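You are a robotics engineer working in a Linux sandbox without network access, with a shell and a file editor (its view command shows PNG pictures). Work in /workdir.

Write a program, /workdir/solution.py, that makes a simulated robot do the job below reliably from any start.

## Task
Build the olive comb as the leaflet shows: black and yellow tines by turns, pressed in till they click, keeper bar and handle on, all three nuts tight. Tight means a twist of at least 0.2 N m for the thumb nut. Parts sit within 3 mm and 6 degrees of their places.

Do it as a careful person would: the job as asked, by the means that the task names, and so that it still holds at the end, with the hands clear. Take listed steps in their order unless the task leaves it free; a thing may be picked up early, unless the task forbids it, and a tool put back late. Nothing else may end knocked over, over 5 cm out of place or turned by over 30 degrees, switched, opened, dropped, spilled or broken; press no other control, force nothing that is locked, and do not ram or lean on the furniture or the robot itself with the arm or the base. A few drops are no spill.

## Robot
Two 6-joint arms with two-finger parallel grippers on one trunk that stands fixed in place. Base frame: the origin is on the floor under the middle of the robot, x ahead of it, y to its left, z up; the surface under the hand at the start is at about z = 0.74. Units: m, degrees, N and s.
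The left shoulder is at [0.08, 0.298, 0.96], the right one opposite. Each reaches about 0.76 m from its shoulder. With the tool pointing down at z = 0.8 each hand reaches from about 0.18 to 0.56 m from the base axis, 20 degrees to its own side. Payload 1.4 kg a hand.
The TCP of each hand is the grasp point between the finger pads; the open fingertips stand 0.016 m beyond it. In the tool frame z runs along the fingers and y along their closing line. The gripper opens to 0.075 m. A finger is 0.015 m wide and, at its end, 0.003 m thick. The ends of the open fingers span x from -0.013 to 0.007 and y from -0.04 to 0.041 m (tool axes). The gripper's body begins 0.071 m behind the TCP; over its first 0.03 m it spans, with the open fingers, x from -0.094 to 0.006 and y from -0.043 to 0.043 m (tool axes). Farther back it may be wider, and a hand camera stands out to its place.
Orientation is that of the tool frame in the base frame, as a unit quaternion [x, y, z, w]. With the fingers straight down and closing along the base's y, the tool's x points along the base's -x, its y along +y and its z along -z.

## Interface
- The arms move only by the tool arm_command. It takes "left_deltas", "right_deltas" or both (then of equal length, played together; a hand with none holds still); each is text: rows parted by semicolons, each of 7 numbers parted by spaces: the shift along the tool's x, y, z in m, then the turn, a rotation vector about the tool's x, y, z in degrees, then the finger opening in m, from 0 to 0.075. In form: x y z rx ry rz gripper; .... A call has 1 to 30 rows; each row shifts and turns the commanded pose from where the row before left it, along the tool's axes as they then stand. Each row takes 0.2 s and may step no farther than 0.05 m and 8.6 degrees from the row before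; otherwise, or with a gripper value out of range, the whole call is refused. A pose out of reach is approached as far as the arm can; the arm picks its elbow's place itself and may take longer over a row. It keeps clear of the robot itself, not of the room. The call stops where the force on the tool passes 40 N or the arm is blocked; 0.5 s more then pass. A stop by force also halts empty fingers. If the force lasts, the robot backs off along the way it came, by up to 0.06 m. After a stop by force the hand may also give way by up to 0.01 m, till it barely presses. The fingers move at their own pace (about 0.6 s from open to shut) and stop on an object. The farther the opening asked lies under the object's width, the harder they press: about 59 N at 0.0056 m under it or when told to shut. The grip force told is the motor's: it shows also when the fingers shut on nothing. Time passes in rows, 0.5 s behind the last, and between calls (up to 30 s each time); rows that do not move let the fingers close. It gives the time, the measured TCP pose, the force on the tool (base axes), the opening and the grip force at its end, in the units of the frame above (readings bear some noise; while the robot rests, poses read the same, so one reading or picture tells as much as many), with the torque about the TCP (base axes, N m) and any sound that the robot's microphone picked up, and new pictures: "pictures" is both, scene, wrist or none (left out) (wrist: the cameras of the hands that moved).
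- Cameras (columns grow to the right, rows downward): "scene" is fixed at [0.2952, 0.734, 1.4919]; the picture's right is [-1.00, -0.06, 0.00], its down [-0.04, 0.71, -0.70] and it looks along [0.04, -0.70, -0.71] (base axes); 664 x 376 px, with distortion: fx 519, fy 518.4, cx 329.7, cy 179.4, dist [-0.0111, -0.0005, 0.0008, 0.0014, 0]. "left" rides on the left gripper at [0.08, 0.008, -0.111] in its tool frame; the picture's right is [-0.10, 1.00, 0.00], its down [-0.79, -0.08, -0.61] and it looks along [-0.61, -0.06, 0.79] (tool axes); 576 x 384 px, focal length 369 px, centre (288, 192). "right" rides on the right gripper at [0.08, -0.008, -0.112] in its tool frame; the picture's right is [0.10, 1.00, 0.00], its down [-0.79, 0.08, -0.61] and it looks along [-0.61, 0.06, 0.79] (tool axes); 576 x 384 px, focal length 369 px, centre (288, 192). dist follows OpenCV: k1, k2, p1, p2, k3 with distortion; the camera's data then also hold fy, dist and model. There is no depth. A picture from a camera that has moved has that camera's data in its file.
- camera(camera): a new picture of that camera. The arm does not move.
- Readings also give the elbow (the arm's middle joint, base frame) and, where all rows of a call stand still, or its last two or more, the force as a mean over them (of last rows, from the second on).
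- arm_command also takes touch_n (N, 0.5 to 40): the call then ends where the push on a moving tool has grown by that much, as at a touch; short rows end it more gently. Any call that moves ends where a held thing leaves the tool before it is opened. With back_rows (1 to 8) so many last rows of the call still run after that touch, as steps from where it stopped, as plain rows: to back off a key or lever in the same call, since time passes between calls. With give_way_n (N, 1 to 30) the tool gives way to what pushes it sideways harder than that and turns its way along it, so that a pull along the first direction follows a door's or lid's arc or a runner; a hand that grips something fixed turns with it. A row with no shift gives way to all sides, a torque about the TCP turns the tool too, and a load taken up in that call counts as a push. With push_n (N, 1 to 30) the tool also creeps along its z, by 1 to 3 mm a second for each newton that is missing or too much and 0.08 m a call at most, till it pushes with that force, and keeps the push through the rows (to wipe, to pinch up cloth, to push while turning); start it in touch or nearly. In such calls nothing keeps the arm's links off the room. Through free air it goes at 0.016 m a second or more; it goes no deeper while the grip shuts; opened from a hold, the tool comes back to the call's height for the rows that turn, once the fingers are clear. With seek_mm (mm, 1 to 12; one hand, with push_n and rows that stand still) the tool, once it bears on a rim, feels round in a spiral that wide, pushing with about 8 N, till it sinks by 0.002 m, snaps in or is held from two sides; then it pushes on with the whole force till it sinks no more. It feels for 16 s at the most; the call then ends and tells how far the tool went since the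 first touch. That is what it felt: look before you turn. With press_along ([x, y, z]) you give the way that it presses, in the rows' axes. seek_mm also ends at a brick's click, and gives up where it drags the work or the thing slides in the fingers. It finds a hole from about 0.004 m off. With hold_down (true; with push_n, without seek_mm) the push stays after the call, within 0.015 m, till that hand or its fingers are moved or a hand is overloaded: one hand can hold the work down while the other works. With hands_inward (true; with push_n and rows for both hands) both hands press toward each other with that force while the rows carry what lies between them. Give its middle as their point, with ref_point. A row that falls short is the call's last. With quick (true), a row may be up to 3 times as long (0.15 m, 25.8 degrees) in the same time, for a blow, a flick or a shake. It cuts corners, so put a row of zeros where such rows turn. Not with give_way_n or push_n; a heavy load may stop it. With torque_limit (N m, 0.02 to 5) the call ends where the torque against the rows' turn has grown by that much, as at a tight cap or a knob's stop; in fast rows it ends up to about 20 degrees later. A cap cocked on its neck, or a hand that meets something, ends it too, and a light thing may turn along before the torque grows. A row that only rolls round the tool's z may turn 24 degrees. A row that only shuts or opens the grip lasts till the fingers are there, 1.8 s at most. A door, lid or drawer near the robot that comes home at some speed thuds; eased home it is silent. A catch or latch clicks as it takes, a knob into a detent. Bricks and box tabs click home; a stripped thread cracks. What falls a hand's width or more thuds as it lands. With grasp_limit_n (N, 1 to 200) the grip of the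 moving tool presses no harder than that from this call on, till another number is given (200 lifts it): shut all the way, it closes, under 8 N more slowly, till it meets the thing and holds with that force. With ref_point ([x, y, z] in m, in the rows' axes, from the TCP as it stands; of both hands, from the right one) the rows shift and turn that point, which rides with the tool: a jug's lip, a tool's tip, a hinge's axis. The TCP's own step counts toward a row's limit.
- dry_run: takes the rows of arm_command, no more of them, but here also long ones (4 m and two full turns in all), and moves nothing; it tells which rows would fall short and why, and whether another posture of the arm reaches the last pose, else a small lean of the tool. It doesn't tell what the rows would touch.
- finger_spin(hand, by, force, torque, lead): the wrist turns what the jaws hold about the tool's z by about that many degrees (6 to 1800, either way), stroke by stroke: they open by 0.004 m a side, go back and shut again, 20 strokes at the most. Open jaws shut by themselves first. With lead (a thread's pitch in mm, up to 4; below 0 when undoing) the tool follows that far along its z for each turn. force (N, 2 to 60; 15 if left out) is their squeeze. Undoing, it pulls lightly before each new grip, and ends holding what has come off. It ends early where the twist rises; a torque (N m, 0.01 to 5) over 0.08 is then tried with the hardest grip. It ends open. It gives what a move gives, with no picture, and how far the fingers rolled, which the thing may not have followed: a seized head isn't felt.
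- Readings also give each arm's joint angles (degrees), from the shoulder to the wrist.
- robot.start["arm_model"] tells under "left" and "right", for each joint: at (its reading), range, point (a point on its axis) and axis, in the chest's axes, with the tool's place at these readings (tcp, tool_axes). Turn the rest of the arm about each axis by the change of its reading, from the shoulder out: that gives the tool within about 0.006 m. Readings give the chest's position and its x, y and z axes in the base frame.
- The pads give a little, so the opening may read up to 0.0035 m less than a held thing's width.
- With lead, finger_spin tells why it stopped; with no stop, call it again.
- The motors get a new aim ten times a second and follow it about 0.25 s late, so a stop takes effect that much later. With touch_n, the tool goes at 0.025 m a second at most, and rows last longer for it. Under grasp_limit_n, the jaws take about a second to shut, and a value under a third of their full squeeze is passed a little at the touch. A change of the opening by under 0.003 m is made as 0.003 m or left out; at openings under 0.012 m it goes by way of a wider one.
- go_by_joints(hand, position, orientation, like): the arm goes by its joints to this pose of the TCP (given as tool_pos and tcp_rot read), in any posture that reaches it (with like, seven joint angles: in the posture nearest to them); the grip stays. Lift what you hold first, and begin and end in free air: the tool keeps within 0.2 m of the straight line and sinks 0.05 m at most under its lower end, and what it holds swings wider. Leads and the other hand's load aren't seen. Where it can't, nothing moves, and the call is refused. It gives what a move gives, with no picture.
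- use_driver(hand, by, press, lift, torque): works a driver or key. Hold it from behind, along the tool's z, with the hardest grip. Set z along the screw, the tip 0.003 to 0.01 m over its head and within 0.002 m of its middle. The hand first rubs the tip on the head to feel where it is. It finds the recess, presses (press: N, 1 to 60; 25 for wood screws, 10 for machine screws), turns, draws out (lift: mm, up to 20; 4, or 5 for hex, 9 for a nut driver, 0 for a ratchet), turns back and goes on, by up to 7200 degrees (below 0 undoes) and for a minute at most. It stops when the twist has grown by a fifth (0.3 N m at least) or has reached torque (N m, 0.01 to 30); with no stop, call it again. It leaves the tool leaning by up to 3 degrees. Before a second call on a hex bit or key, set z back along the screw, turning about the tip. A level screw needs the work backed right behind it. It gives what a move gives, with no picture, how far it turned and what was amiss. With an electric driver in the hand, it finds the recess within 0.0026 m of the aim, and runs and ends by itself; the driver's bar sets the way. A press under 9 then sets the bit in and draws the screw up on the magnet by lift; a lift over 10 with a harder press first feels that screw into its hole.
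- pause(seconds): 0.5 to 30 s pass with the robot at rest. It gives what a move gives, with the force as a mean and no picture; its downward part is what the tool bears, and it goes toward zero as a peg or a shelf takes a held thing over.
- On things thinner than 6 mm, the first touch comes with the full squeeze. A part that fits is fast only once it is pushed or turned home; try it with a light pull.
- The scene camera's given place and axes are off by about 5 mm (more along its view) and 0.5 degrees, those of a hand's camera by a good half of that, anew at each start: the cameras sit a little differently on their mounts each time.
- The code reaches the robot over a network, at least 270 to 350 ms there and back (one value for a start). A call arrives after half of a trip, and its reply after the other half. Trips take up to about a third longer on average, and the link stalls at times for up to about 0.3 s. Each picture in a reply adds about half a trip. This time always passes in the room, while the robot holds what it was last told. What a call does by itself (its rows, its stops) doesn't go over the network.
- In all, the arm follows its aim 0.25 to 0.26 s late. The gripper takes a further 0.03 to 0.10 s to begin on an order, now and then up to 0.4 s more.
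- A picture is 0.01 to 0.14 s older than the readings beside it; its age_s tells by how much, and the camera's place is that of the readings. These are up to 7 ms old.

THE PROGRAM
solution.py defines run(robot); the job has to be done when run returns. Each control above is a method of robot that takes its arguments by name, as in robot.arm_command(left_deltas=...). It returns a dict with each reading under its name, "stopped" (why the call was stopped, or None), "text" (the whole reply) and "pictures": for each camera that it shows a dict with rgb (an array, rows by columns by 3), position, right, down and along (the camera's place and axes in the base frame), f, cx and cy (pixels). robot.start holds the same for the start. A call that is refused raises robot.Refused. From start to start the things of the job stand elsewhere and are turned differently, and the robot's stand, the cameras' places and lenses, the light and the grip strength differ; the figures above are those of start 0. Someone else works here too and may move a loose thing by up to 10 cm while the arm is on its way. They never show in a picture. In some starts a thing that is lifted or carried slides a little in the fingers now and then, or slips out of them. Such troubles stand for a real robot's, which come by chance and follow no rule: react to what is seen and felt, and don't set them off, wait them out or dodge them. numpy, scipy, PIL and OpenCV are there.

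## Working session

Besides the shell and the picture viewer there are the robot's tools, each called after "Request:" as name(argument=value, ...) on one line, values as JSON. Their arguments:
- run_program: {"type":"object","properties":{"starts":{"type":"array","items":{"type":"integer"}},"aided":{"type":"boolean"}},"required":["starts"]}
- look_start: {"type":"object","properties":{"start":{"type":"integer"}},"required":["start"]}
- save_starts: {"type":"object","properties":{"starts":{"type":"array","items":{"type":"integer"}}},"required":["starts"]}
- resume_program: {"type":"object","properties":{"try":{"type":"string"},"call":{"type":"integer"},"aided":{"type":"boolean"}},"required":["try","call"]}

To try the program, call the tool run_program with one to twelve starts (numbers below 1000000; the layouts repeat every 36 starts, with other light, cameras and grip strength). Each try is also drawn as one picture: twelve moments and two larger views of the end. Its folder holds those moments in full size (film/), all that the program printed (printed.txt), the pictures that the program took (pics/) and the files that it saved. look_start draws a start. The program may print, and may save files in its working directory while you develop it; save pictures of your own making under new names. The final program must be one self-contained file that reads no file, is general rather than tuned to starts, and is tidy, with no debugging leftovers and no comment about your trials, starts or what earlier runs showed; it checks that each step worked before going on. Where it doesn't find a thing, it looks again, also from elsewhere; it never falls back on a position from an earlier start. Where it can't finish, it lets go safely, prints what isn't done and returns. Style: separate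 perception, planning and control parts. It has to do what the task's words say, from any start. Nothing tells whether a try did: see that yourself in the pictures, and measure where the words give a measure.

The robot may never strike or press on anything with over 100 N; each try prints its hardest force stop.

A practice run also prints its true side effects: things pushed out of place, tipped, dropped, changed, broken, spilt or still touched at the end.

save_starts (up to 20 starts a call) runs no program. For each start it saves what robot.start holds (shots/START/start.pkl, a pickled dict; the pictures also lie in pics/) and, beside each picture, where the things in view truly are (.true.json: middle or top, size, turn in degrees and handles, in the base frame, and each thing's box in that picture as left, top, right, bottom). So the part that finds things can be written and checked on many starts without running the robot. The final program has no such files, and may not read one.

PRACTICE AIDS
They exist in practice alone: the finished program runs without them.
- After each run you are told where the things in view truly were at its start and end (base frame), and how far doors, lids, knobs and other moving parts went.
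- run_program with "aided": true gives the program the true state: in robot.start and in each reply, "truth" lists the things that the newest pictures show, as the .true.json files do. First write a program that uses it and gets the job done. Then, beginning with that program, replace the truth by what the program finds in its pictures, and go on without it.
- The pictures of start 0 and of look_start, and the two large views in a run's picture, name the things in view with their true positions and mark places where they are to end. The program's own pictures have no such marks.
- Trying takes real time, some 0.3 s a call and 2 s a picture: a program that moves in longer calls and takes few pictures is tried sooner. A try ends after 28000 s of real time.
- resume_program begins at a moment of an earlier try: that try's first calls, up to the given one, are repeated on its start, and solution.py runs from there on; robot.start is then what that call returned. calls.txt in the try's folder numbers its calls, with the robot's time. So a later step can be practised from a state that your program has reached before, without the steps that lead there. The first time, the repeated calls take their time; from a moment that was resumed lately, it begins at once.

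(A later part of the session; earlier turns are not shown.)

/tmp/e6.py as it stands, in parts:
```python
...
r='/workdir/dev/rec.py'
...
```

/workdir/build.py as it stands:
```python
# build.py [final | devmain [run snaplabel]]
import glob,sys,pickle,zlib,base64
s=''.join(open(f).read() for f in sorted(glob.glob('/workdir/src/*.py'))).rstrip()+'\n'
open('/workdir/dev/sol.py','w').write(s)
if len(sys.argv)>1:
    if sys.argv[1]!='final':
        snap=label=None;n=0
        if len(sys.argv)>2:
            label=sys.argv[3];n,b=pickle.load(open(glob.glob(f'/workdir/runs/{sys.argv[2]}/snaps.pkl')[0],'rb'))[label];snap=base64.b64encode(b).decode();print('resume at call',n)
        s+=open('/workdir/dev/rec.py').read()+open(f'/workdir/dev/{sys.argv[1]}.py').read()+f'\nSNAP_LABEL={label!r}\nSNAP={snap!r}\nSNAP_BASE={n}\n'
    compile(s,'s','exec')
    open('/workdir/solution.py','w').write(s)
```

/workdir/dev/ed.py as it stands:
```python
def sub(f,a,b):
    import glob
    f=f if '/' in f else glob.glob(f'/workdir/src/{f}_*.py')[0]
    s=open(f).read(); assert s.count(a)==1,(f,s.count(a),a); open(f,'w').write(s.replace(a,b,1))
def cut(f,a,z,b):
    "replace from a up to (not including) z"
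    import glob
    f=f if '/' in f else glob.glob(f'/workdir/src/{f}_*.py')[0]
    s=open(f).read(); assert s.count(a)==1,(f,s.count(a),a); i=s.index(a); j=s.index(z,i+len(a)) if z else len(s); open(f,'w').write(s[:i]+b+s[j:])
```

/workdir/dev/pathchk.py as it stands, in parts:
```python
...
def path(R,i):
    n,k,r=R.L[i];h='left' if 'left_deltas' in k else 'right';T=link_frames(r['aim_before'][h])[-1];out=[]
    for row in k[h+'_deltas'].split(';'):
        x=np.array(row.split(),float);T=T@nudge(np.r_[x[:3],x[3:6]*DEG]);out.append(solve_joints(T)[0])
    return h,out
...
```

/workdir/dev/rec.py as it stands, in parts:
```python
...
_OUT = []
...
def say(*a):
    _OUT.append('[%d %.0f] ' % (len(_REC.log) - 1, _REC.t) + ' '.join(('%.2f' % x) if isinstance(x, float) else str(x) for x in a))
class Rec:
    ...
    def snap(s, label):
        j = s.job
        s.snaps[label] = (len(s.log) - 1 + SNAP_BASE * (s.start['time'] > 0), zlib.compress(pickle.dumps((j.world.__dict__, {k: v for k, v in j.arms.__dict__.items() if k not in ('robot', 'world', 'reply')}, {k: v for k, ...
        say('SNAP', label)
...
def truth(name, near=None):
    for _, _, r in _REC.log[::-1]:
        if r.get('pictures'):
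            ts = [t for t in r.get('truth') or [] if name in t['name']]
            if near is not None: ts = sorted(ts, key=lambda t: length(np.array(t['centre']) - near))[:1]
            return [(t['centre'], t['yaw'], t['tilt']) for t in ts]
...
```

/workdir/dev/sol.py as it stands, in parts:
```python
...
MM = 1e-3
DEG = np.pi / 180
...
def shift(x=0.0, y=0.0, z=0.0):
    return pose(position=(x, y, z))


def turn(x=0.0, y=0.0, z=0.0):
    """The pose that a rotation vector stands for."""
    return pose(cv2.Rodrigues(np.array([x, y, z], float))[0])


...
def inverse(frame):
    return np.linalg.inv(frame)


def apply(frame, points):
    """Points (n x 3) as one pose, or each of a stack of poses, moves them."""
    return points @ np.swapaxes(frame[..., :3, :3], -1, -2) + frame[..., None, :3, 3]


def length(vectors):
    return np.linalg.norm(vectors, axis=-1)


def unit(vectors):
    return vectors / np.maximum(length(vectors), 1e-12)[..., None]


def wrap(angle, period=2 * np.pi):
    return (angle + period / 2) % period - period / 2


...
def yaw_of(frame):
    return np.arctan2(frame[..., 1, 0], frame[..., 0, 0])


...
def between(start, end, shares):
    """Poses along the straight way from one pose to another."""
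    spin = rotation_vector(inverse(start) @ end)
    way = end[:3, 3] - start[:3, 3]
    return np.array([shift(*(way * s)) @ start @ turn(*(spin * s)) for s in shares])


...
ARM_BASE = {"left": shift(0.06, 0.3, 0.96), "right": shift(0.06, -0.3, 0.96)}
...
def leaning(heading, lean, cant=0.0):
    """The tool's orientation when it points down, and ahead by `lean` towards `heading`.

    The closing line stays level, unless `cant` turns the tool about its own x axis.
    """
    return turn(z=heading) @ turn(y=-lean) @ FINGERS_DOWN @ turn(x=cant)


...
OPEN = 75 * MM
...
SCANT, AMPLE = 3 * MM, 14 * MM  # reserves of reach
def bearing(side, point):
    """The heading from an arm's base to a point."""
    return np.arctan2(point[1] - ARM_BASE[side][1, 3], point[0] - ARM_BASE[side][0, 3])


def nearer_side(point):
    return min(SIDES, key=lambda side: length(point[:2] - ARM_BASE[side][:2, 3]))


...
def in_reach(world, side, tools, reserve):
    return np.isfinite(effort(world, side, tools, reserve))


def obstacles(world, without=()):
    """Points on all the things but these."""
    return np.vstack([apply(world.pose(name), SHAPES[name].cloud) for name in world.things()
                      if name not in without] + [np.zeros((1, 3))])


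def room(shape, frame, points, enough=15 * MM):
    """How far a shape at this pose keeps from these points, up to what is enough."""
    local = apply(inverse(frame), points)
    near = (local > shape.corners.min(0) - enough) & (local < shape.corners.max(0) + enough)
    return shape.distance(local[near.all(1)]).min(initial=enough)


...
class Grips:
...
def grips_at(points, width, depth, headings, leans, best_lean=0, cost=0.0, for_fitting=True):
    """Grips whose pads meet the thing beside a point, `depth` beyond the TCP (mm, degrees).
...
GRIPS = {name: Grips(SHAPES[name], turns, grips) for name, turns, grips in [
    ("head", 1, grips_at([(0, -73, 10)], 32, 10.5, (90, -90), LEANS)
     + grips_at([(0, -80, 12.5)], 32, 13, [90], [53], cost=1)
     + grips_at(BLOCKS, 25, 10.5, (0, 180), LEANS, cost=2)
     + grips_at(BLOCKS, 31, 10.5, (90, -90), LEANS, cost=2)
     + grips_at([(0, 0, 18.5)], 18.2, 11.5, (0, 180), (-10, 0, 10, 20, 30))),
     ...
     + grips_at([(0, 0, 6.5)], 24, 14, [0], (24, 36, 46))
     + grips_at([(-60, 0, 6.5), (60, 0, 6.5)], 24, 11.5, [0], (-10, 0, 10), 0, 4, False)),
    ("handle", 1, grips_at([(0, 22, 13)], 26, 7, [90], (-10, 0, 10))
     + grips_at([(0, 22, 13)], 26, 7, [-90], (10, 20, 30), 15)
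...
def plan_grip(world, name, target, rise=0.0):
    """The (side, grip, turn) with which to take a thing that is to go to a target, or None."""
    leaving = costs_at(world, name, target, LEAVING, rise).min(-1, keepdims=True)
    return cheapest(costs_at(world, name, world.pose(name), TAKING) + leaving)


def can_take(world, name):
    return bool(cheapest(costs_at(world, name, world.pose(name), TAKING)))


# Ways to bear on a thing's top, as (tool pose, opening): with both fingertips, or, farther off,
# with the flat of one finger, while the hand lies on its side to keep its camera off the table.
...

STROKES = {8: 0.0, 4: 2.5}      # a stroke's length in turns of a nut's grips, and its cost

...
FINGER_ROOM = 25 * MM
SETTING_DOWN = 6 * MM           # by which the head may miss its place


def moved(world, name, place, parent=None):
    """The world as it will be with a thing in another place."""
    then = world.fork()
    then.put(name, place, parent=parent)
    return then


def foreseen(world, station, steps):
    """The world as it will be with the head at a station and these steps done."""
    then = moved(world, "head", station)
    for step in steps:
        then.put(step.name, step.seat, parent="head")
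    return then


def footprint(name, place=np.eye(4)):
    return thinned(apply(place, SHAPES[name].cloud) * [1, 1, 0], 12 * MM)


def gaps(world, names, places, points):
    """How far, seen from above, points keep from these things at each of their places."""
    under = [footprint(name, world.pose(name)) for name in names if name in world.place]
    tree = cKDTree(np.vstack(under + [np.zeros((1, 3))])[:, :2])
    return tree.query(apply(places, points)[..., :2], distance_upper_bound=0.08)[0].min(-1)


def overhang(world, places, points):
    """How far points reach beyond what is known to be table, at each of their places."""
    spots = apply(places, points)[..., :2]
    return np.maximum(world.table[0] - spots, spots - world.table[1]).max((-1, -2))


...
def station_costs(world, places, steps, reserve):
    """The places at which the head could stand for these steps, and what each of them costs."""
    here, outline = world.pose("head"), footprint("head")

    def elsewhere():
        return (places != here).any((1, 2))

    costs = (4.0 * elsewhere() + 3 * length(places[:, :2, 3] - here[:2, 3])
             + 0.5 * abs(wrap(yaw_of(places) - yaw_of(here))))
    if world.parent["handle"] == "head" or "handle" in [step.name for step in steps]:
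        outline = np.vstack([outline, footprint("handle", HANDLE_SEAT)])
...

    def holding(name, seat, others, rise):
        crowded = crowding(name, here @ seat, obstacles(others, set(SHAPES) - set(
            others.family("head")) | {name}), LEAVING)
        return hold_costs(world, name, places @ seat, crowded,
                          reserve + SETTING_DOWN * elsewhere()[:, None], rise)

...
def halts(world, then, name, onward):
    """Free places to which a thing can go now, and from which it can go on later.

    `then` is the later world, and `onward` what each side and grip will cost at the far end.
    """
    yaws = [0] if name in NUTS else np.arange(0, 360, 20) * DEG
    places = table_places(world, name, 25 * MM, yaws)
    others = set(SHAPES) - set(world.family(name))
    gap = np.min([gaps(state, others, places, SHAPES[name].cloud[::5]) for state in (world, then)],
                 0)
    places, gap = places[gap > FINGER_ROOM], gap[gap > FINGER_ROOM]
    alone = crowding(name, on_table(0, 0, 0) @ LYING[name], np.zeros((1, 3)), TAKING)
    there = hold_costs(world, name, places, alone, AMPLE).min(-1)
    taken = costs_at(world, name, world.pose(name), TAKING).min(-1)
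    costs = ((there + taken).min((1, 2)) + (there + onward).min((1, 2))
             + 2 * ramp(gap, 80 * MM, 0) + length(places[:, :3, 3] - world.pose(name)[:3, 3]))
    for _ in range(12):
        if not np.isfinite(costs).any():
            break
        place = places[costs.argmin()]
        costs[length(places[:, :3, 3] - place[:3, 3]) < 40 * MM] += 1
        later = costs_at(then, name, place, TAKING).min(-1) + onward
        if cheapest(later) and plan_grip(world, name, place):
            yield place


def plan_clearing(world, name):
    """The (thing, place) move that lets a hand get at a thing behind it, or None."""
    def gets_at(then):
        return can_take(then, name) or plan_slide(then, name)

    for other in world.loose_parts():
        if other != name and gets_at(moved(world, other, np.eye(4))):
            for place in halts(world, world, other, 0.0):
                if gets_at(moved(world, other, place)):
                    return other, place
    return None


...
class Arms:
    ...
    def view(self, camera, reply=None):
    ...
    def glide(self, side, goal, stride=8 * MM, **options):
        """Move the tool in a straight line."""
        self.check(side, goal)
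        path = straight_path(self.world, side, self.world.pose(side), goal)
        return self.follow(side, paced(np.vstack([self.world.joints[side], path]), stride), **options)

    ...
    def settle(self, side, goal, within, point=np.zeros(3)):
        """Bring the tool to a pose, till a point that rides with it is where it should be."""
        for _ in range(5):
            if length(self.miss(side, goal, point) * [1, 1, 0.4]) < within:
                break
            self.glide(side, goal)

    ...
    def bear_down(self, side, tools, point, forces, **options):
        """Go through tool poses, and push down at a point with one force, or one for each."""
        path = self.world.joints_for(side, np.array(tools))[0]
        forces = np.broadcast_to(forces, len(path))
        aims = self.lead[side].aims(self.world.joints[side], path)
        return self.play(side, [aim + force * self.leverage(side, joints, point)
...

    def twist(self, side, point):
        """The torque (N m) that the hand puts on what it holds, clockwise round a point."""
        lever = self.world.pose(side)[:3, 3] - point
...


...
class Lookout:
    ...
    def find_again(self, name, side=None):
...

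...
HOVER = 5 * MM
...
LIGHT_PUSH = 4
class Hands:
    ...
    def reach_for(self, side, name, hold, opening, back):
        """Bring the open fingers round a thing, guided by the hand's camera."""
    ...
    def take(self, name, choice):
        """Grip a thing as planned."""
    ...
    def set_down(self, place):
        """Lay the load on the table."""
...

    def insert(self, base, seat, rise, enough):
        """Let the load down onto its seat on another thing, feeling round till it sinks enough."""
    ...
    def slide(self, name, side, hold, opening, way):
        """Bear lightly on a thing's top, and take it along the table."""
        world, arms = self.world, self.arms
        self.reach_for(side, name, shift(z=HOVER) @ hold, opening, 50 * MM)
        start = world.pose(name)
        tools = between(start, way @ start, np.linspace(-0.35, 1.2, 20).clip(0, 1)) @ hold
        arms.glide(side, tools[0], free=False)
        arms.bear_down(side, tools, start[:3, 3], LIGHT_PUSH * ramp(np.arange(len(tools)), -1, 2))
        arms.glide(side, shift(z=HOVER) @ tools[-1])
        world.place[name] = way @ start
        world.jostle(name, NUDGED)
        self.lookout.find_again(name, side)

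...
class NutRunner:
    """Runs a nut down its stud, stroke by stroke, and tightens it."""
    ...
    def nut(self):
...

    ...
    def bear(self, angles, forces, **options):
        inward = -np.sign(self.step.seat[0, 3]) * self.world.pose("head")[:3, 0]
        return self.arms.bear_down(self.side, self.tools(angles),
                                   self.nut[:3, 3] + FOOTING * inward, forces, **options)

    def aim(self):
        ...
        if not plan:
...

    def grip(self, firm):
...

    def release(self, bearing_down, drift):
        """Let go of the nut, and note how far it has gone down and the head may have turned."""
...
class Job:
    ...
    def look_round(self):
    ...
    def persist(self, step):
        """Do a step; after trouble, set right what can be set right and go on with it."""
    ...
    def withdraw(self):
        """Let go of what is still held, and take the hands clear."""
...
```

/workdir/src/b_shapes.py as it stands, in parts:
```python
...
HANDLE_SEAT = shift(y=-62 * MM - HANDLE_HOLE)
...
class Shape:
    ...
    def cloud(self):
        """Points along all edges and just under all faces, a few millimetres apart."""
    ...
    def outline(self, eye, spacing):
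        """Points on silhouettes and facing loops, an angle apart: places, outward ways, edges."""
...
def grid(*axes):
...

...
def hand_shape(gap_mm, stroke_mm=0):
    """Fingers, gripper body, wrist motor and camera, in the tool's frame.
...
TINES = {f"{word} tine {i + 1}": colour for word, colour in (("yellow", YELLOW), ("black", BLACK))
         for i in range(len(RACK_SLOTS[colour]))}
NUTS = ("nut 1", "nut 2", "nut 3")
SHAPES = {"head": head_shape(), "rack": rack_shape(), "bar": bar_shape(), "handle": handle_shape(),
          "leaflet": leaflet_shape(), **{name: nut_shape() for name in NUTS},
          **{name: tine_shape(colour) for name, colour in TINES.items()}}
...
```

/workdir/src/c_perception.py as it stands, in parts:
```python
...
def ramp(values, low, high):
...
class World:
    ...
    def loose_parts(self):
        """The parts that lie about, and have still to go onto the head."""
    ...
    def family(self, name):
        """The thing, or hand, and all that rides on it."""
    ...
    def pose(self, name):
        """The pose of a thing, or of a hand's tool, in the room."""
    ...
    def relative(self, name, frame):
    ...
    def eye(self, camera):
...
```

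```bash
cd /workdir && export OMP_NUM_THREADS=1 && grep -n "def nut_shape" -A5 src/b_shapes.py && cat > /tmp/e.py <<'EOF'
import sys; sys.path.insert(0,'dev')
from ed import *
cut('e',"# Ways to bear on a thing's top","STROKES = ",'')
sub('e','''def plan_clearing(world, name):''','''def touches(name, way):
    """The ways to slide a thing: where to touch, from under its middle, the hold and the opening.

    The fingertips go behind it. A nut may lie too far off for that, but is light enough to go
    along under the flat of a finger, with the hand on its side to keep its camera off the table.
    """
    if name in NUTS:
        return [(shift(z=SHAPES[name].corners[:, 2].max()),
                 leaning(0, 76 * DEG) @ turn(z=roll * np.pi / 2)
                 @ shift(2 * MM, roll * (OPEN / 2 + 4 * MM), -8 * MM), OPEN) for roll in (1, -1)]
    return [(shift(*(-way * behind * MM), 7 * MM), leaning(0, lean * DEG) @ shift(z=-16 * MM),
             40 * MM) for lean, behind in grid((0, 20, -20, 35, 48), (26, 36, 48))]


def plan_slide(world, name):
    """The side, hold, opening and shift that slide a thing to where it can be gripped, or None."""
    place, others = world.pose(name), set(SHAPES) - {name}
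    side, around = nearer_side(place[:3, 3]), obstacles(world, [name])
    way = unit(np.array([0.45, ARM_BASE[side][1, 3]]) - place[:2, 3])
    slides = [shift(*(way * (far + 20) * MM)) for far in (20, 45, 70)
              if can_take(moved(world, name, shift(*(way * far * MM)) @ place), name)]
    if not slides or gaps(world, others, slides[0] @ place, footprint(name)) < 8 * MM:
        return None
    for aside, (touch, hold, opening) in grid((0, 12, -12, 25, -25), touches(name, way)):
        tool = shift(*place[:3, 3]) @ touch @ turn(z=bearing(side, place[:3, 3]) + aside * DEG) @ hold
        tools, hand = np.array([tool, slides[0] @ tool]), hand_shape(round(opening / MM))
        if (in_reach(world, side, tools, SCANT).all()
                and all(room(hand, tool, around) > 8 * MM for tool in tools)
                and (name in NUTS or room(hand, tool, obstacles(world, others)) > 5 * MM)):
            return side, inverse(place) @ tool, opening, slides[0]
    return None


def plan_clearing(world, name):''')
sub('e','''    for other in world.loose_parts():
        if other != name''','''    for other in [*world.loose_parts(), "head"]:
        if other != name''')
sub('e','''     + grips_at([(-60, 0, 6.5), (60, 0, 6.5)], 24, 11.5, [0], (-10, 0, 10), 0, 4, False)),''',
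'''     + grips_at([(-60, 0, 6.5), (60, 0, 6.5)], 24, 11.5, [0], (-10, 0, 10), 0, 4, False)
     + grips_at([(-120, 0, 6.5), (120, 0, 6.5)], 24, 11.5, [0], (-10, 0, 10), 0, 8, False)),''')
sub('e','''def gaps(world, names, places, points):''','''def outline(world, name):
    """The footprint of a thing with all that is on it, in its frame."""
    return np.vstack([footprint(part, world.relative(part, name))
                      for part in world.family(name) if part in (name, "handle")])


def gaps(world, names, places, points):''')
cut('e','''    here, outline = world.pose("head"), footprint("head")''','''    def holding(''','''    here, later = world.pose("head"), foreseen(world, np.eye(4), steps)

    def elsewhere():
        return (places != here).any((1, 2))

    costs = (4.0 * elsewhere() + 3 * length(places[:, :2, 3] - here[:2, 3])
             + 0.5 * abs(wrap(yaw_of(places) - yaw_of(here))))
    standing = swept = outline(later, "head")
    if later.parent["handle"] == "head":
        costs[overhang(world, places, apply(HANDLE_SEAT, np.array([[0, 20 * MM, 0]]))) > 0] = np.inf
    for index, step in enumerate(steps):
        if step.name in NUTS:
            swing = step.seat @ turn(z=-SWING) @ inverse(step.seat)
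            costs[overhang(world, places, swing[None, :3, 3]) > -20 * MM] = np.inf
            swept = np.vstack([swept, apply(swing, outline(foreseen(world, here, steps[:index]),
                                                           "head"))])
    for name, least, enough in (("rack", 12 * MM, 40 * MM), ("leaflet", 20 * MM, 70 * MM)):
        gap = gaps(world, [name], places, swept)
        costs += np.where(gap > least, 2 * ramp(gap, enough, least), np.inf)
    places, costs = places[np.isfinite(costs)], costs[np.isfinite(costs)]
    for name in world.loose_parts():
        in_the_way = gaps(world, [name], places, standing) < FINGER_ROOM
        costs[in_the_way] += 0.7 if can_take(world, name) else np.inf
        costs[gaps(world, [name], places, swept) < FINGER_ROOM] += 0.8

''')
sub('e','''SETTING_DOWN = 6 * MM           # by which the head may miss its place
''','''SETTING_DOWN = 6 * MM           # by which the head may miss its place
SWING = 20 * DEG                # by which the head may turn along with a nut that is tightened
''')
sub('e','''    gap = np.min([gaps(state, others, places, SHAPES[name].cloud[::5]) for state in (world, then)],
                 0)
''','''    points = SHAPES[name].cloud[::5] if name in TINES else outline(world, name)
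    gap = np.min([gaps(state, others, places, points) for state in (world, then)], 0)
''')
cut('g','''        """Bear lightly on a thing's top''','''        arms.glide(side, shift(z=HOVER) @ tools[-1])''','''        """Touch a thing, and take it along the table."""
        world, arms = self.world, self.arms
        self.reach_for(side, name, shift(z=HOVER) @ hold, opening, 50 * MM)
        start = world.pose(name)
        tools = between(start, way @ start, np.linspace(-0.35, 1.2, 20).clip(0, 1)) @ hold
        push = LIGHT_PUSH * (name in NUTS) * ramp(np.arange(len(tools)), -1, 2)
        arms.glide(side, tools[0], free=False)
        arms.bear_down(side, tools, start[:3, 3], push)
''')
sub('g','''        inward = -np.sign(self.step.seat[0, 3]) * self.world.pose("head")[:3, 0]
''','''        inward = unit((self.world.pose("head") - self.nut)[:3, 3] * [1, 1, 0])
''')
EOF
python /tmp/e.py
cat > dev/x8.py <<'EOF'
def _wr(self):
    global HOLD_DOWN, FOOTING
    w = self.world; keep = HOLD_DOWN, FOOTING
    def tr():
        self.arms.view(self.side); n, h = truth('nut', self.nut[:3, 3]), truth('head')
        return (round((n[0][1] - h[0][1]) % 360) if n and h else None, h[0][1] if h else None)
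    first = True
    for F, foot, a0 in [(34, 30, 0), (34, 30, 0), (34, 30, 60), (25, 18, 0), (34, 18, 0), (34, 45, 0), (34, 45, 60), (25, 45, 0)]:
        HOLD_DOWN, FOOTING = F, foot * MM
        self.aim()
        if a0:
            if self.span < 100 * DEG: continue
            self.hold = turn(z=-a0 * DEG) @ self.hold; self.arms.glide(self.side, self.nut @ self.hold); self.arms.settle(self.side, self.nut @ self.hold, 1.2 * MM)
        t0 = tr(); self.grip(firm=True); tw, fz, zs = [], [], []
        for angle in np.arange(3, 28 if first else 19, 3) * DEG:
            self.bear([angle], HOLD_DOWN); r = self.arms.reply
            tw.append(round(100 * self.arms.twist(self.side, self.nut[:3, 3]))); _OUT.pop(); _OUT.pop()
            fz.append(r[self.side + '_contact_force'][2]); zs.append(r[self.side + '_tool_pos'][2])
        closing = abs(w.pose(self.side)[:3, 1] @ w.pose('head')[:3, 0])
        self.release(True, 5); t1 = tr()
        say('WR', F, foot, a0, 'along %.2f' % closing, 'Fz %.0f max %.0f' % (np.mean(fz), max(fz)), 'sank %.1f' % ((zs[0] - zs[-1]) * 1e3), tw, t0, t1)
        first = False
        back = (t0[1] - t1[1] + 180) % 360 - 180 if t0[1] is not None and t1[1] is not None else 0
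        if back > 5:
            self.aim(); self.hold = turn(z=-15 * DEG) @ self.hold; self.arms.glide(self.side, self.nut @ self.hold); self.grip(False)
            self.bear(-np.linspace(0, back, 5) * DEG, 0); self.release(False, 10)
    HOLD_DOWN, FOOTING = keep
    return True
NutRunner.wring = _wr
def main(job, rec, label):
    w, a, h = job.world, job.arms, job.hands
    if not label:
        job.look_round(); job.steps = [job.steps[i] for i in (11, 12)]; rec.snap('surveyed')
        for name in [*sorted(NUTS, key=lambda n: -w.pose(n)[0, 3])[:2], 'handle']:
            try:
                if sl := plan_slide(w, name):
                    before = w.pose(name); h.slide(name, *sl)
                    say('SLID', name, (sl[3][:2, 3] / MM).round(), ((w.pose(name) - before)[:2, 3] / MM).round())
            except Trouble as t: say('TROUBLE', t)
        try:
            g = GRIPS['bar']; keep = g.costs.copy(); g.costs[g.costs < 7] = np.inf
            place = next(halts(w, w, 'bar', 0.0), None)
            if place is not None:
                h.take('bar', plan_grip(w, 'bar', place)); a.glide(h.side, shift(z=0.04) @ w.pose(h.side)); a.view(h.side); t = truth('bar')
                rec.pause(seconds=5); a.view(h.side); say('BAR', t, truth('bar')); h.set_down(place); job.lookout.find_again('bar')
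        except Trouble as t: say('TROUBLE', t)
        g.costs[:] = keep
    try:
        while job.steps:
            rec.snap(job.steps[0].name)
            job.persist(job.steps[0]); job.steps.pop(0)
        print('done')
    except Trouble as t: print('GAVE UP', t); say('GAVE UP', t)
    job.withdraw()
EOF
python build.py x8; cat dev/fake2.py; python dev/fake2.py 18 2>&1 | tail -5; grep -n "SLID\|BAR\|WR\|TROUBLE\|Error\|slide" /tmp/out.txt | cut -c1-160 | head -20
```

```text
244:def nut_shape():
245-    return Shape([cone(0, 0, 0, 4.7, 6, 6), cone(0, 0, 4.7, 17, 13.1, 13.1, GREEN)],
246-                 [Loop(circle(0, 0, 17, 3.1), DARK)],
247-                 [(circle(0, 0, 12, 8), GREEN, 1), (circle(0, 0, 11, 25), GREEN, -2)])
248-
249-
# kinematic dry test with perception stubbed out
import sys,pickle,numpy as np,os,time
sys.path.insert(0,'/workdir');sys.path.insert(0,'/workdir/dev')
import t_plan
import solution as S
from scipy.spatial.transform import Rotation as R
i=int(sys.argv[1]);w0=t_plan.mk(i);os.chdir('/tmp')
class F:
    class Refused(Exception): pass
    def __init__(s,i):
        s.start=pickle.load(open(f'/workdir/shots/{i}/start.pkl','rb'));s.r=dict(s.start);s.T={h:S.pose(R.from_quat(s.r[h+'_tcp_rot']).as_matrix(),s.r[h+'_tool_pos']) for h in S.SIDES};s.n=0
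    def arm_command(s,**k):
        s.r['stopped']=None;s.r['text']='snap';s.r['left_ft_torque']=s.r['right_ft_torque']=[0,0,.4]
        for h in S.SIDES:
            if h+'_deltas' in k:
                rows=np.array([[float(x) for x in r.split()] for r in k[h+'_deltas'].split(';')]);m=3 if k.get('quick') else 1
                assert np.linalg.norm(rows[:,:3],axis=1).max()<.05*m and np.linalg.norm(rows[:,3:6],axis=1).max()<8.6*m and len(rows)<=30
                if 'torque_limit' in k and s.n>=19: rows=rows[:1]
                for r in rows: s.T[h]=s.T[h]@S.nudge(np.r_[r[:3],r[3:6]*S.DEG])
                q=S.solve_joints(S.inverse(S.ARM_BASE[h])@s.T[h])[0];g=rows[-1,6]
                if g>0: s.r[h+'_finger_gap']=g;s.g=g
                else: s.r[h+'_finger_gap']=s.g-.016 if abs(s.g-.036)>1e-4 else .0265
                s.r.update({h+'_tool_pos':s.T[h][:3,3],h+'_tcp_rot':R.from_matrix(s.T[h][:3,:3]).as_quat(),h+'_joint angles':np.insert(q/S.DEG*S.READING_SIGNS[h]+S.READING_ZEROS,2,0)})
                s.r['time']+=.2*len(rows)+.9
        if 'torque_limit' in k:
            s.n+=1
            if s.n>=20: s.r['stopped']='torque'
        if abs(getattr(s,'g',0)-.043)<1e-4: s.n=0
        return {**s.r,'pictures':{}}
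    def camera(s,camera): s.r['time']+=.5;return {'text':'','pictures':{camera:s.start['pictures'][camera]}}
def survey(self,s):
    for n in w0.things(): self.world.put(n,w0.place[n],parent=w0.parent[n])
    self.world.table=w0.table
S.Lookout.survey=survey;S.track=lambda *a:True;S.recognise=lambda *a:True;S.height_over_seat=lambda *a:0.0
S.run(F(i))
  File "/workdir/solution.py", line 2402, in f
    r = getattr(s.robot, name)(**kw)
        ~~~~~~~^^^^^^^^^^^^^^^
AttributeError: 'F' object has no attribute 'pause'

2:[0 0] > slide nut 2 right (0.002 0.002 104) 0.0750 (-0.040 0.002 0)
17:[10 29] SLID nut 2 [-40.   2.] [-40.   2.]
18:[10 29] > slide handle right (0.031 0.025 -171) 0.0400 (-0.032 -0.023 0)
31:[19 50] SLID handle [-32. -23.] [-32. -23.]
45:    rec.pause(seconds=5); a.view(h.side); say('BAR', t, truth('bar')); h.set_down(place); job.lookout.find_again('bar')
50:AttributeError: 'F' object has no attribute 'pause'
```

Request:
run_program(starts=[90,96,106,83,99,77], aided=true)

```text
start 90: the program ran to its end; ended at 935 s after 426 calls; force stops 0; side effects: none; picture: runs/019_start90/film.png
truly, at the start (base frame, m): comb head middle [0.68, 0.13, 0.767], turned 95.0 degrees; keeper bar middle [0.423, -0.311, 0.746], turned 92.0 degrees; comb handle middle [0.605, -0.188, 0.753], turned 3.0 degrees; long tine middle [0.567, 0.23, 0.794], turned -124.0 degrees; long tine middle [0.547, 0.2, 0.794], turned -124.0 degrees; long tine middle [0.528, 0.17, 0.794], turned -124.0 degrees; long tine middle [0.508, 0.14, 0.794], turned -124.0 degrees; long tine middle [0.488, 0.11, 0.794], turned -124.0 degrees; long tine middle [0.468, 0.08, 0.794], turned -124.0 degrees; short tine middle [0.517, 0.241, 0.783], turned -124.0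 degrees; short tine middle [0.498, 0.211, 0.783], turned -124.0 degrees; short tine middle [0.478, 0.181, 0.783], turned -124.0 degrees; short tine middle [0.458, 0.151, 0.783], turned -124.0 degrees; short tine middle [0.438, 0.121, 0.783], turned -124.0 degrees; thumb nut middle [0.532, -0.193, 0.748], turned -74.0 degrees; thumb nut middle [0.714, -0.31, 0.748], turned -15.0 degrees
truly, at the end (base frame, m): comb head middle [0.53, -0.088, 0.767], turned 130.0 degrees; keeper bar middle [0.475, -0.08, 0.774], turned 127.0 degrees; comb handle middle [0.493, -0.307, 0.753], turned -10.0 degrees; long tine middle [0.567, 0.23, 0.794], turned -124.0 degrees; long tine middle [0.547, 0.2, 0.794], turned -124.0 degrees; long tine middle [0.528, 0.17, 0.794], turned -124.0 degrees; long tine middle [0.508, 0.14, 0.794], turned -124.0 degrees; long tine middle [0.488, 0.11, 0.794], turned -124.0 degrees; long tine middle [0.453, 0.077, 0.795], turned -134.0 degrees; short tine middle [0.517, 0.241, 0.783], turned -124.0 degrees; short tine middle [0.498, 0.211, 0.783], turned -124.0 degrees; short tine middle [0.478, 0.181, 0.783], turned -124.0 degrees; short tine middle [0.458, 0.151, 0.783], turned -124.0 degrees; short tine middle [0.438, 0.121, 0.783], turned -124.0 degrees; thumb nut middle [0.412, -0.001, 0.789], turned -7.0 degrees; thumb nut middle [0.678, -0.306, 0.748], turned -13.0 degrees
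done

start 96: the program ran to its end; ended at 1348 s after 495 calls; force stops 0; side effects: none; picture: runs/019_start96/film.png
truly, at the start (base frame, m): comb head middle [0.595, -0.034, 0.767], turned 161.0 degrees; keeper bar middle [0.446, -0.312, 0.746], turned -68.0 degrees; comb handle middle [0.613, -0.247, 0.753], turned 169.0 degrees; long tine middle [0.465, 0.303, 0.794], turned -72.0 degrees; long tine middle [0.476, 0.269, 0.794], turned -72.0 degrees; long tine middle [0.487, 0.235, 0.794], turned -72.0 degrees; long tine middle [0.498, 0.2, 0.794], turned -72.0 degrees; long tine middle [0.508, 0.166, 0.794], turned -72.0 degrees; long tine middle [0.519, 0.132, 0.794], turned -72.0 degrees; short tine middle [0.425, 0.272, 0.783], turned -72.0 degrees; short tine middle [0.435, 0.237, 0.783], turned -72.0 degrees; short tine middle [0.446, 0.203, 0.783], turned -72.0 degrees; short tine middle [0.457, 0.169, 0.783], turned -72.0 degrees; short tine middle [0.468, 0.134, 0.783], turned -72.0 degrees; thumb nut middle [0.734, -0.355, 0.748], turned 102.0 degrees; thumb nut middle [0.616, -0.381, 0.748], turned -143.0 degrees
truly, at the end (base frame, m): comb head middle [0.524, -0.026, 0.767], turned 164.0 degrees; keeper bar middle [0.515, -0.058, 0.774], turned -16.0 degrees; comb handle middle [0.516, -0.292, 0.753], turned 100.0 degrees; long tine middle [0.465, 0.303, 0.794], turned -72.0 degrees; long tine middle [0.476, 0.269, 0.794], turned -72.0 degrees; long tine middle [0.487, 0.235, 0.794], turned -72.0 degrees; long tine middle [0.498, 0.2, 0.794], turned -72.0 degrees; long tine middle [0.508, 0.166, 0.794], turned -72.0 degrees; long tine middle [0.519, 0.132, 0.794], turned -72.0 degrees; short tine middle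 [0.425, 0.272, 0.783], turned -72.0 degrees; short tine middle [0.435, 0.237, 0.783], turned -72.0 degrees; short tine middle [0.446, 0.203, 0.783], turned -72.0 degrees; short tine middle [0.457, 0.169, 0.783], turned -72.0 degrees; short tine middle [0.468, 0.134, 0.783], turned -72.0 degrees; thumb nut middle [0.699, -0.349, 0.748], turned 100.0 degrees; thumb nut middle [0.377, -0.02, 0.789], turned -164.0 degrees
GAVE UP the head is not where it was

start 106: the program ran to its end; ended at 1541 s after 634 calls; force stops 0; side effects: none; picture: runs/019_start106/film.png
truly, at the start (base frame, m): comb head middle [0.592, 0.082, 0.767], turned 92.0 degrees; keeper bar middle [0.345, -0.212, 0.746], turned 102.0 degrees; comb handle middle [0.461, -0.092, 0.753], turned -12.0 degrees; long tine middle [0.474, 0.373, 0.794], turned -89.0 degrees; long tine middle [0.475, 0.337, 0.794], turned -89.0 degrees; long tine middle [0.476, 0.301, 0.794], turned -89.0 degrees; long tine middle [0.477, 0.265, 0.794], turned -89.0 degrees; long tine middle [0.478, 0.229, 0.794], turned -89.0 degrees; long tine middle [0.478, 0.193, 0.794], turned -89.0 degrees; short tine middle [0.427, 0.354, 0.783], turned -89.0 degrees; short tine middle [0.428, 0.318, 0.783], turned -89.0 degrees; short tine middle [0.428, 0.282, 0.783], turned -89.0 degrees; short tine middle [0.429, 0.246, 0.783], turned -89.0 degrees; short tine middle [0.43, 0.21, 0.783], turned -89.0 degrees; thumb nut middle [0.613, -0.125, 0.748], turned 58.0 degrees; thumb nut middle [0.77, -0.214, 0.748], turned 87.0 degrees
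truly, at the end (base frame, m): comb head middle [0.414, -0.054, 0.767], turned -114.0 degrees; keeper bar middle [0.446, -0.068, 0.774], turned -113.0 degrees; comb handle middle [0.477, -0.225, 0.753], turned -80.0 degrees; long tine middle [0.474, 0.373, 0.794], turned -89.0 degrees; long tine middle [0.475, 0.337, 0.794], turned -89.0 degrees; long tine middle [0.476, 0.301, 0.794], turned -89.0 degrees; long tine middle [0.477, 0.265, 0.794], turned -89.0 degrees; long tine middle [0.478, 0.229, 0.794], turned -89.0 degrees; long tine middle [0.478, 0.193, 0.794], turned -89.0 degrees; short tine middle [0.427, 0.354, 0.783], turned -89.0 degrees; short tine middle [0.428, 0.318, 0.783], turned -89.0 degrees; short tine middle [0.428, 0.282, 0.783], turned -89.0 degrees; short tine middle [0.429, 0.246, 0.783], turned -89.0 degrees; short tine middle [0.43, 0.21, 0.783], turned -89.0 degrees; thumb nut middle [0.388, -0.199, 0.789], turned 153.0 degrees; thumb nut middle [0.735, -0.219, 0.748], turned 84.0 degrees
GAVE UP the head is not where it was

start 83: the program ran to its end; ended at 1241 s after 490 calls; force stops 0; side effects: none; picture: runs/019_start83/film.png
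truly, at the start (base frame, m): comb head middle [0.423, -0.053, 0.767], turned -100.0 degrees; keeper bar middle [0.239, -0.279, 0.746], turned -103.0 degrees; comb handle middle [0.339, -0.355, 0.753], turned 169.0 degrees; long tine middle [0.497, 0.35, 0.794], turned -119.0 degrees; long tine middle [0.48, 0.318, 0.794], turned -119.0 degrees; long tine middle [0.462, 0.287, 0.794], turned -119.0 degrees; long tine middle [0.444, 0.255, 0.794], turned -119.0 degrees; long tine middle [0.427, 0.224, 0.794], turned -119.0 degrees; long tine middle [0.409, 0.193, 0.794], turned -119.0 degrees; short tine middle [0.447, 0.357, 0.783], turned -119.0 degrees; short tine middle [0.429, 0.326, 0.783], turned -119.0 degrees; short tine middle [0.411, 0.295, 0.783], turned -119.0 degrees; short tine middle [0.394, 0.263, 0.783], turned -119.0 degrees; short tine middle [0.376, 0.232, 0.783], turned -119.0 degrees; thumb nut middle [0.514, -0.32, 0.748], turned 20.0 degrees; thumb nut middle [0.536, -0.395, 0.748], turned 138.0 degrees
truly, at the end (base frame, m): comb head middle [0.406, -0.13, 0.767], turned -74.0 degrees; keeper bar middle [0.438, -0.119, 0.774], turned -74.0 degrees; comb handle middle [0.353, -0.349, 0.753], turned 100.0 degrees; long tine middle [0.497, 0.35, 0.794], turned -119.0 degrees; long tine middle [0.48, 0.318, 0.794], turned -119.0 degrees; long tine middle [0.462, 0.287, 0.794], turned -119.0 degrees; long tine middle [0.444, 0.255, 0.794], turned -119.0 degrees; long tine middle [0.427, 0.224, 0.794], turned -119.0 degrees; long tine middle [0.409, 0.193, 0.794], turned -119.0 degrees; short tine middle [0.447, 0.357, 0.783], turned -119.0 degrees; short tine middle [0.429, 0.326, 0.783], turned -119.0 degrees; short tine middle [0.411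, 0.295, 0.783], turned -119.0 degrees; short tine middle [0.394, 0.263, 0.783], turned -119.0 degrees; short tine middle [0.376, 0.232, 0.783], turned -119.0 degrees; thumb nut middle [0.478, -0.258, 0.789], turned 31.0 degrees; thumb nut middle [0.536, -0.395, 0.748], turned 138.0 degrees
GAVE UP the head is not where it was

start 99: the program ran to its end; ended at 1141 s after 490 calls; force stops 0; side effects: none; picture: runs/019_start99/film.png
truly, at the start (base frame, m): comb head middle [0.405, 0.119, 0.767], turned 176.0 degrees; keeper bar middle [0.239, -0.129, 0.746], turned -78.0 degrees; comb handle middle [0.333, -0.054, 0.753], turned -174.0 degrees; long tine middle [0.499, 0.462, 0.794], turned -111.0 degrees; long tine middle [0.485, 0.429, 0.794], turned -111.0 degrees; long tine middle [0.472, 0.395, 0.794], turned -111.0 degrees; long tine middle [0.459, 0.362, 0.794], turned -111.0 degrees; long tine middle [0.446, 0.328, 0.794], turned -111.0 degrees; long tine middle [0.433, 0.295, 0.794], turned -111.0 degrees; short tine middle [0.447, 0.463, 0.783], turned -111.0 degrees; short tine middle [0.434, 0.43, 0.783], turned -111.0 degrees; short tine middle [0.421, 0.396, 0.783], turned -111.0 degrees; short tine middle [0.408, 0.362, 0.783], turned -111.0 degrees; short tine middle [0.395, 0.329, 0.783], turned -111.0 degrees; thumb nut middle [0.563, -0.148, 0.748], turned 12.0 degrees; thumb nut middle [0.457, -0.13, 0.748], turned -1.0 degrees
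truly, at the end (base frame, m): comb head middle [0.421, 0.192, 0.767], turned 148.0 degrees; keeper bar middle [0.403, 0.164, 0.774], turned -32.0 degrees; comb handle middle [0.326, -0.067, 0.753], turned -164.0 degrees; long tine middle [0.499, 0.462, 0.794], turned -111.0 degrees; long tine middle [0.485, 0.429, 0.794], turned -111.0 degrees; long tine middle [0.472, 0.395, 0.794], turned -111.0 degrees; long tine middle [0.459, 0.362, 0.794], turned -111.0 degrees; long tine middle [0.446, 0.328, 0.794], turned -111.0 degrees; long tine middle [0.433, 0.295, 0.794], turned -111.0 degrees; short tine middle [0.447, 0.463, 0.783], turned -111.0 degrees; short tine middle [0.434, 0.43, 0.783], turned -111.0 degrees; short tine middle [0.421, 0.396, 0.783], turned -111.0 degrees; short tine middle [0.408, 0.362, 0.783], turned -111.0 degrees; short tine middle [0.395, 0.329, 0.783], turned -111.0 degrees; thumb nut middle [0.469, -0.172, 0.748], turned 12.0 degrees; thumb nut middle [0.281, 0.238, 0.789], turned -32.0 degrees
GAVE UP the head is not where it was

start 77: the program ran to its end; ended at 352 s after 147 calls; force stops 0; side effects: none; picture: runs/019_start77/film.png
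truly, at the start (base frame, m): comb head middle [0.493, 0.245, 0.767], turned 94.0 degrees; keeper bar middle [0.323, -0.163, 0.746], turned -83.0 degrees; comb handle middle [0.46, -0.239, 0.753], turned -9.0 degrees; long tine middle [0.315, 0.3, 0.794], turned -88.0 degrees; long tine middle [0.316, 0.264, 0.794], turned -88.0 degrees; long tine middle [0.317, 0.228, 0.794], turned -88.0 degrees; long tine middle [0.319, 0.192, 0.794], turned -88.0 degrees; long tine middle [0.32, 0.156, 0.794], turned -88.0 degrees; long tine middle [0.322, 0.12, 0.794], turned -88.0 degrees; short tine middle [0.267, 0.28, 0.783], turned -88.0 degrees; short tine middle [0.269, 0.244, 0.783], turned -88.0 degrees; short tine middle [0.27, 0.208, 0.783], turned -88.0 degrees; short tine middle [0.272, 0.172, 0.783], turned -88.0 degrees; short tine middle [0.273, 0.136, 0.783], turned -88.0 degrees; thumb nut middle [0.546, -0.225, 0.748], turned -86.0 degrees; thumb nut middle [0.641, -0.281, 0.748], turned 53.0 degrees
truly, at the end (base frame, m): comb head middle [0.493, 0.245, 0.767], turned 94.0 degrees; keeper bar middle [0.323, -0.163, 0.746], turned -83.0 degrees; comb handle middle [0.46, -0.239, 0.753], turned -9.0 degrees; long tine middle [0.317, 0.228, 0.794], turned -88.0 degrees; long tine middle [0.319, 0.192, 0.794], turned -88.0 degrees; long tine middle [0.32, 0.156, 0.794], turned -88.0 degrees; long tine middle [0.322, 0.12, 0.794], turned -88.0 degrees; short tine middle [0.272, 0.172, 0.783], turned -88.0 degrees; short tine middle [0.273, 0.136, 0.783], turned -88.0 degrees; thumb nut middle [0.546, -0.225, 0.748], turned -86.0 degrees; thumb nut middle [0.641, -0.281, 0.748], turned 53.0 degrees; thumb nut middle [0.294, -0.371, 0.748], turned -71.0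 degrees; tine board middle [0.294, 0.209, 0.748], turned -88.0 degrees
^^^^^^^^^^^^^^^^^^^^^^^^^^^
  File "solution.py", line 2450, in g
    r = f(self, *a, **k)
  File "solution.py", line 1960, in find
    raise Lost(name)
<run_path>.Lost: the nut 3 is not where it was
```

```bash
cd /workdir && for d in runs/019*; do echo == $d; grep "SLID\|BAR\|WR\|TROUBLE\|Error\|heard\|force" $d/out.txt | sed 's/, /,/g' | cut -c1-150 | head -20; done
```

```text
== runs/019_start106
[52 127] SLID nut 3 [-39.  -9.] [-27.  10.]
[61 152] SLID nut 2 [-27. -29.] [-28. -26.]
[72 180] BAR [([0.34,-0.202,0.77],102.0,3)] [([0.34,-0.202,0.77],102.0,3)]
[87 231] TROUBLE the head is not where it was ['arrange','move','set_down','travel','follow','play','mind_load']
[98 266] TROUBLE the head is not where it was ['arrange','move','set_down','travel','follow','play','mind_load']
[268 692] WR 34 30 0 along 0.59 Fz 30 max 31 sank -0.5 [16,25,38,44,29,53,34,41,56] (317,146.0) (301,141.0)
[270 697] TROUBLE the head is not where it was ['tighten','_wr','aim','reach_for','make_sure','glance']
[312 788] WR 34 30 0 along 0.11 Fz 29 max 30 sank -0.7 [44,40,44,43,45,41,41,54,45] (297,143.0) (292,125.0)
[314 791] TROUBLE the head is not where it was ['tighten','_wr','aim','reach_for','make_sure','glance']
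[353 902] TROUBLE the head is not where it was ['tighten','_wr','aim','reach_for']
[371 966] TROUBLE the head is not where it was ['tighten','_wr','aim','reach_for','make_sure','glance']
[383 997] TROUBLE the head is not where it was ['tighten','_wr','aim','reach_for','make_sure','glance']
[400 1047] TROUBLE the head is not where it was ['tighten','_wr','aim','reach_for','make_sure']
[430 1105] WR 34 30 0 along 0.42 Fz 29 max 30 sank 1.5 [45,43,32,45,9,32,41,33,34] (278,109.0) (276,88.0)
[432 1109] TROUBLE the head is not where it was ['tighten','_wr','aim','reach_for','make_sure','glance']
[475 1202] WR 34 30 0 along 0.99 Fz 28 max 29 sank -2.1 [52,59,51,64,33,45,50,44,41] (274,82.0) (272,61.0)
[477 1206] TROUBLE the head is not where it was ['tighten','_wr','aim','reach_for','make_sure','glance']
[524 1315] WR 34 30 0 along 0.99 Fz 29 max 30 sank -3.9 [58,44,51,48,47,44,47,67,45] (272,59.0) (270,37.0)
[526 1319] TROUBLE the head is not where it was ['tighten','_wr','aim','reach_for','make_sure','glance']
[557 1385] WR 34 30 0 along 1.00 Fz 28 max 29 sank 0.2 [40,45,39,55,44,44,46,45,50] (270,36.0) (269,14.0)
== runs/019_start77
== runs/019_start83
[89 221] SLID nut 3 [-16.  36.] [-15.  28.]
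[98 244] SLID handle [36. 18.] [19. 14.]
[107 266] BAR [([0.241,-0.274,0.778],-103.0,1)] [([0.242,-0.274,0.778],-103.0,1)]
[269 674] WR 34 30 0 along 0.15 Fz 27 max 28 sank 0.7 [13,28,24,23,44,44,25,40,27] (141,-105.0) (128,-115.0)
[271 679] TROUBLE the head is not where it was ['tighten','_wr','aim','reach_for','make_sure','glance']
[303 738] WR 34 30 0 along 0.62 Fz 26 max 27 sank 1.7 [28,37,25,29,29,38,35,29,34] (129,-114.0) (117,-121.0)
[305 742] TROUBLE the head is not where it was ['tighten','_wr','aim','reach_for','make_sure','glance']
[331 818] TROUBLE the head is not where it was ['tighten','_wr','aim','reach_for','make_sure','glance']
[358 871] WR 34 30 0 along 0.99 Fz 26 max 27 sank 1.9 [33,45,30,45,33,52,36,42,28] (112,-76.0) (107,-90.0)
[360 875] TROUBLE the head is not where it was ['tighten','_wr','aim','reach_for','make_sure','glance']
[371 905] TROUBLE the head is not where it was ['tighten','_wr','aim','reach_for','make_sure','glance']
[395 975] TROUBLE the head is not where it was ['tighten','_wr','aim','reach_for']
[400 1000] TROUBLE the head is not where it was ['tighten','run_down','aim','reach_for']
[405 1023] TROUBLE the head is not where it was ['tighten','run_down','aim','reach_for']
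[410 1048] TROUBLE the head is not where it was ['tighten','run_down','aim','reach_for']
[425 1094] TROUBLE the head is not where it was ['tighten','_wr','aim','reach_for','make_sure','glance']
[443 1143] TROUBLE the head is not where it was ['tighten','_wr','aim','reach_for','make_sure','glance']
[487 1230] WR 34 30 0 along 0.93 Fz 25 max 28 sank 3.6 [24,51,43,32,34,39,25,39,38] (106,-69.0) (105,-74.0)
[489 1234] TROUBLE the head is not where it was ['tighten','_wr','aim','reach_for','make_sure','glance']
== runs/019_start90
[51 125] SLID nut 3 [-40.   1.] [-43.   3.]
[62 149] BAR [([0.421,-0.309,0.78],92.0,1)] [([0.421,-0.309,0.78],92.0,1)]
[111 270] TROUBLE the handle is not where it was ['arrange','move','take','reach_for','glance']
[297 727] WR 34 30 0 along 0.76 Fz 28 max 30 sank 0.4 [7,14,8,2,8,10,6,-2,8] (353,131.0) (331,130.0)
[314 750] WR 34 30 0 along 0.85 Fz 29 max 30 sank 0.4 [9,5,9,2,5,5] (331,130.0) (316,131.0)
[338 790] WR 34 30 60 along 0.05 Fz 28 max 30 sank -1.7 [4,5,3,12,12,11] (316,131.0) (300,130.0)
[354 814] WR 25 18 0 along 0.85 Fz 22 max 22 sank 0.3 [9,11,7,-1,10,-5] (300,130.0) (285,130.0)
[369 835] WR 34 18 0 along 0.85 Fz 28 max 30 sank 0.3 [8,11,5,11,6,8] (285,130.0) (270,130.0)
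[385 858] WR 34 45 0 along 0.85 Fz 29 max 32 sank 0.4 [10,0,13,10,12,11] (270,130.0) (255,130.0)
[404 891] WR 34 45 60 along 0.06 Fz 28 max 29 sank 0.0 [8,11,8,5,5,4] (255,130.0) (238,130.0)
[421 917] WR 25 45 0 along 0.85 Fz 23 max 23 sank 1.4 [15,1,7,13,10,5] (238,130.0) (223,130.0)
== runs/019_start96
[52 128] SLID nut 1 [-39.   7.] [-38.   7.]
[62 157] SLID nut 2 [-32.  24.] [-25.  18.]
[72 181] SLID handle [-38. -12.] [-15.  -4.]
[81 204] BAR [([0.447,-0.315,0.777],-68.0,1)] [([0.447,-0.315,0.777],-68.0,1)]
[248 624] WR 34 30 0 along 0.78 Fz 28 max 30 sank 1.5 [27,38,29,27,35,35,30,38,47] (55,-167.0) (40,-166.0)
[264 647] WR 34 30 0 along 0.87 Fz 29 max 30 sank 0.2 [35,36,43,41,37,37] (40,-166.0) (36,-173.0)
[266 651] TROUBLE the head is not where it was ['tighten','_wr','aim','reach_for','make_sure','glance']
[295 708] WR 34 30 0 along 0.37 Fz 29 max 30 sank -0.3 [41,34,41,40,52,35,49,42,48] (34,-172.0) (32,168.0)
[297 712] TROUBLE the head is not where it was ['tighten','_wr','aim','reach_for','make_sure','glance']
[428 1091] TROUBLE the head is not where it was ['tighten','_wr','aim','reach_for','make_sure','glance']
[436 1129] TROUBLE the head is not where it was ['tighten','run_down','aim','reach_for']
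[449 1169] TROUBLE the head is not where it was ['tighten','_wr','aim','reach_for','make_sure','glance']
[456 1201] TROUBLE the head is not where it was ['tighten','run_down','aim','reach_for']
[481 1272] TROUBLE the head is not where it was ['tighten','_wr','aim','reach_for','make_sure','glance']
[487 1305] TROUBLE the head is not where it was ['tighten','run_down','aim','reach_for']
[494 1341] TROUBLE the head is not where it was ['tighten','run_down','aim','reach_for']
== runs/019_start99
[57 138] TROUBLE the nut 1 is not where it was
[67 162] BAR [([0.238,-0.133,0.779],-78.0,1)] [([0.238,-0.133,0.779],-78.0,1)]
[222 538] WR 34 30 0 along 0.59 Fz 26 max 29 sank -0.2 [10,23,27,31,37,40,28,38,40] (203,173.0) (195,166.0)
[224 542] TROUBLE the head is not where it was ['tighten','_wr','aim','reach_for','make_sure','glance']
[253 596] WR 34 30 0 along 0.36 Fz 27 max 28 sank 0.9 [33,25,28,34,29,32,33,32,23] (195,169.0) (186,162.0)
[255 600] TROUBLE the head is not where it was ['tighten','_wr','aim','reach_for','make_sure','glance']
[284 655] WR 34 30 0 along 0.15 Fz 26 max 28 sank 1.5 [24,25,26,20,31,37,26,24,27] (187,160.0) (184,147.0)
[286 659] TROUBLE the head is not where it was ['tighten','_wr','aim','reach_for','make_sure','glance']
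[312 731] TROUBLE the head is not where it was ['tighten','_wr','aim','reach_for','make_sure','glance']
[339 780] WR 34 30 0 along 0.09 Fz 26 max 27 sank 2.1 [24,25,23,30,31,47,9,38,25] (184,133.0) (183,119.0)
[341 785] TROUBLE the head is not where it was ['tighten','_wr','aim','reach_for','make_sure','glance']
[369 832] WR 34 30 0 along 0.09 Fz 26 max 27 sank 3.5 [22,26,24,17,24,36,37,26,29] (182,121.0) (181,109.0)
[371 836] TROUBLE the head is not where it was ['tighten','_wr','aim','reach_for','make_sure','glance']
[398 883] WR 34 30 0 along 0.41 Fz 26 max 27 sank 2.4 [15,8,22,46,32,19,37,42,40] (181,109.0) (179,100.0)
[400 887] TROUBLE the head is not where it was ['tighten','_wr','aim','reach_for','make_sure','glance']
[424 960] TROUBLE the head is not where it was ['tighten','_wr','aim','reach_for','make_sure','glance']
[437 1000] TROUBLE the head is not where it was ['tighten','_wr','aim','reach_for','make_sure','glance']
[451 1041] TROUBLE the head is not where it was ['tighten','_wr','aim','reach_for','make_sure','glance']
[476 1103] TROUBLE the head is not where it was ['tighten','_wr','aim','reach_for','make_sure','glance']
[489 1136] TROUBLE the head is not where it was ['tighten','_wr','aim','reach_for','make_sure','glance']
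```

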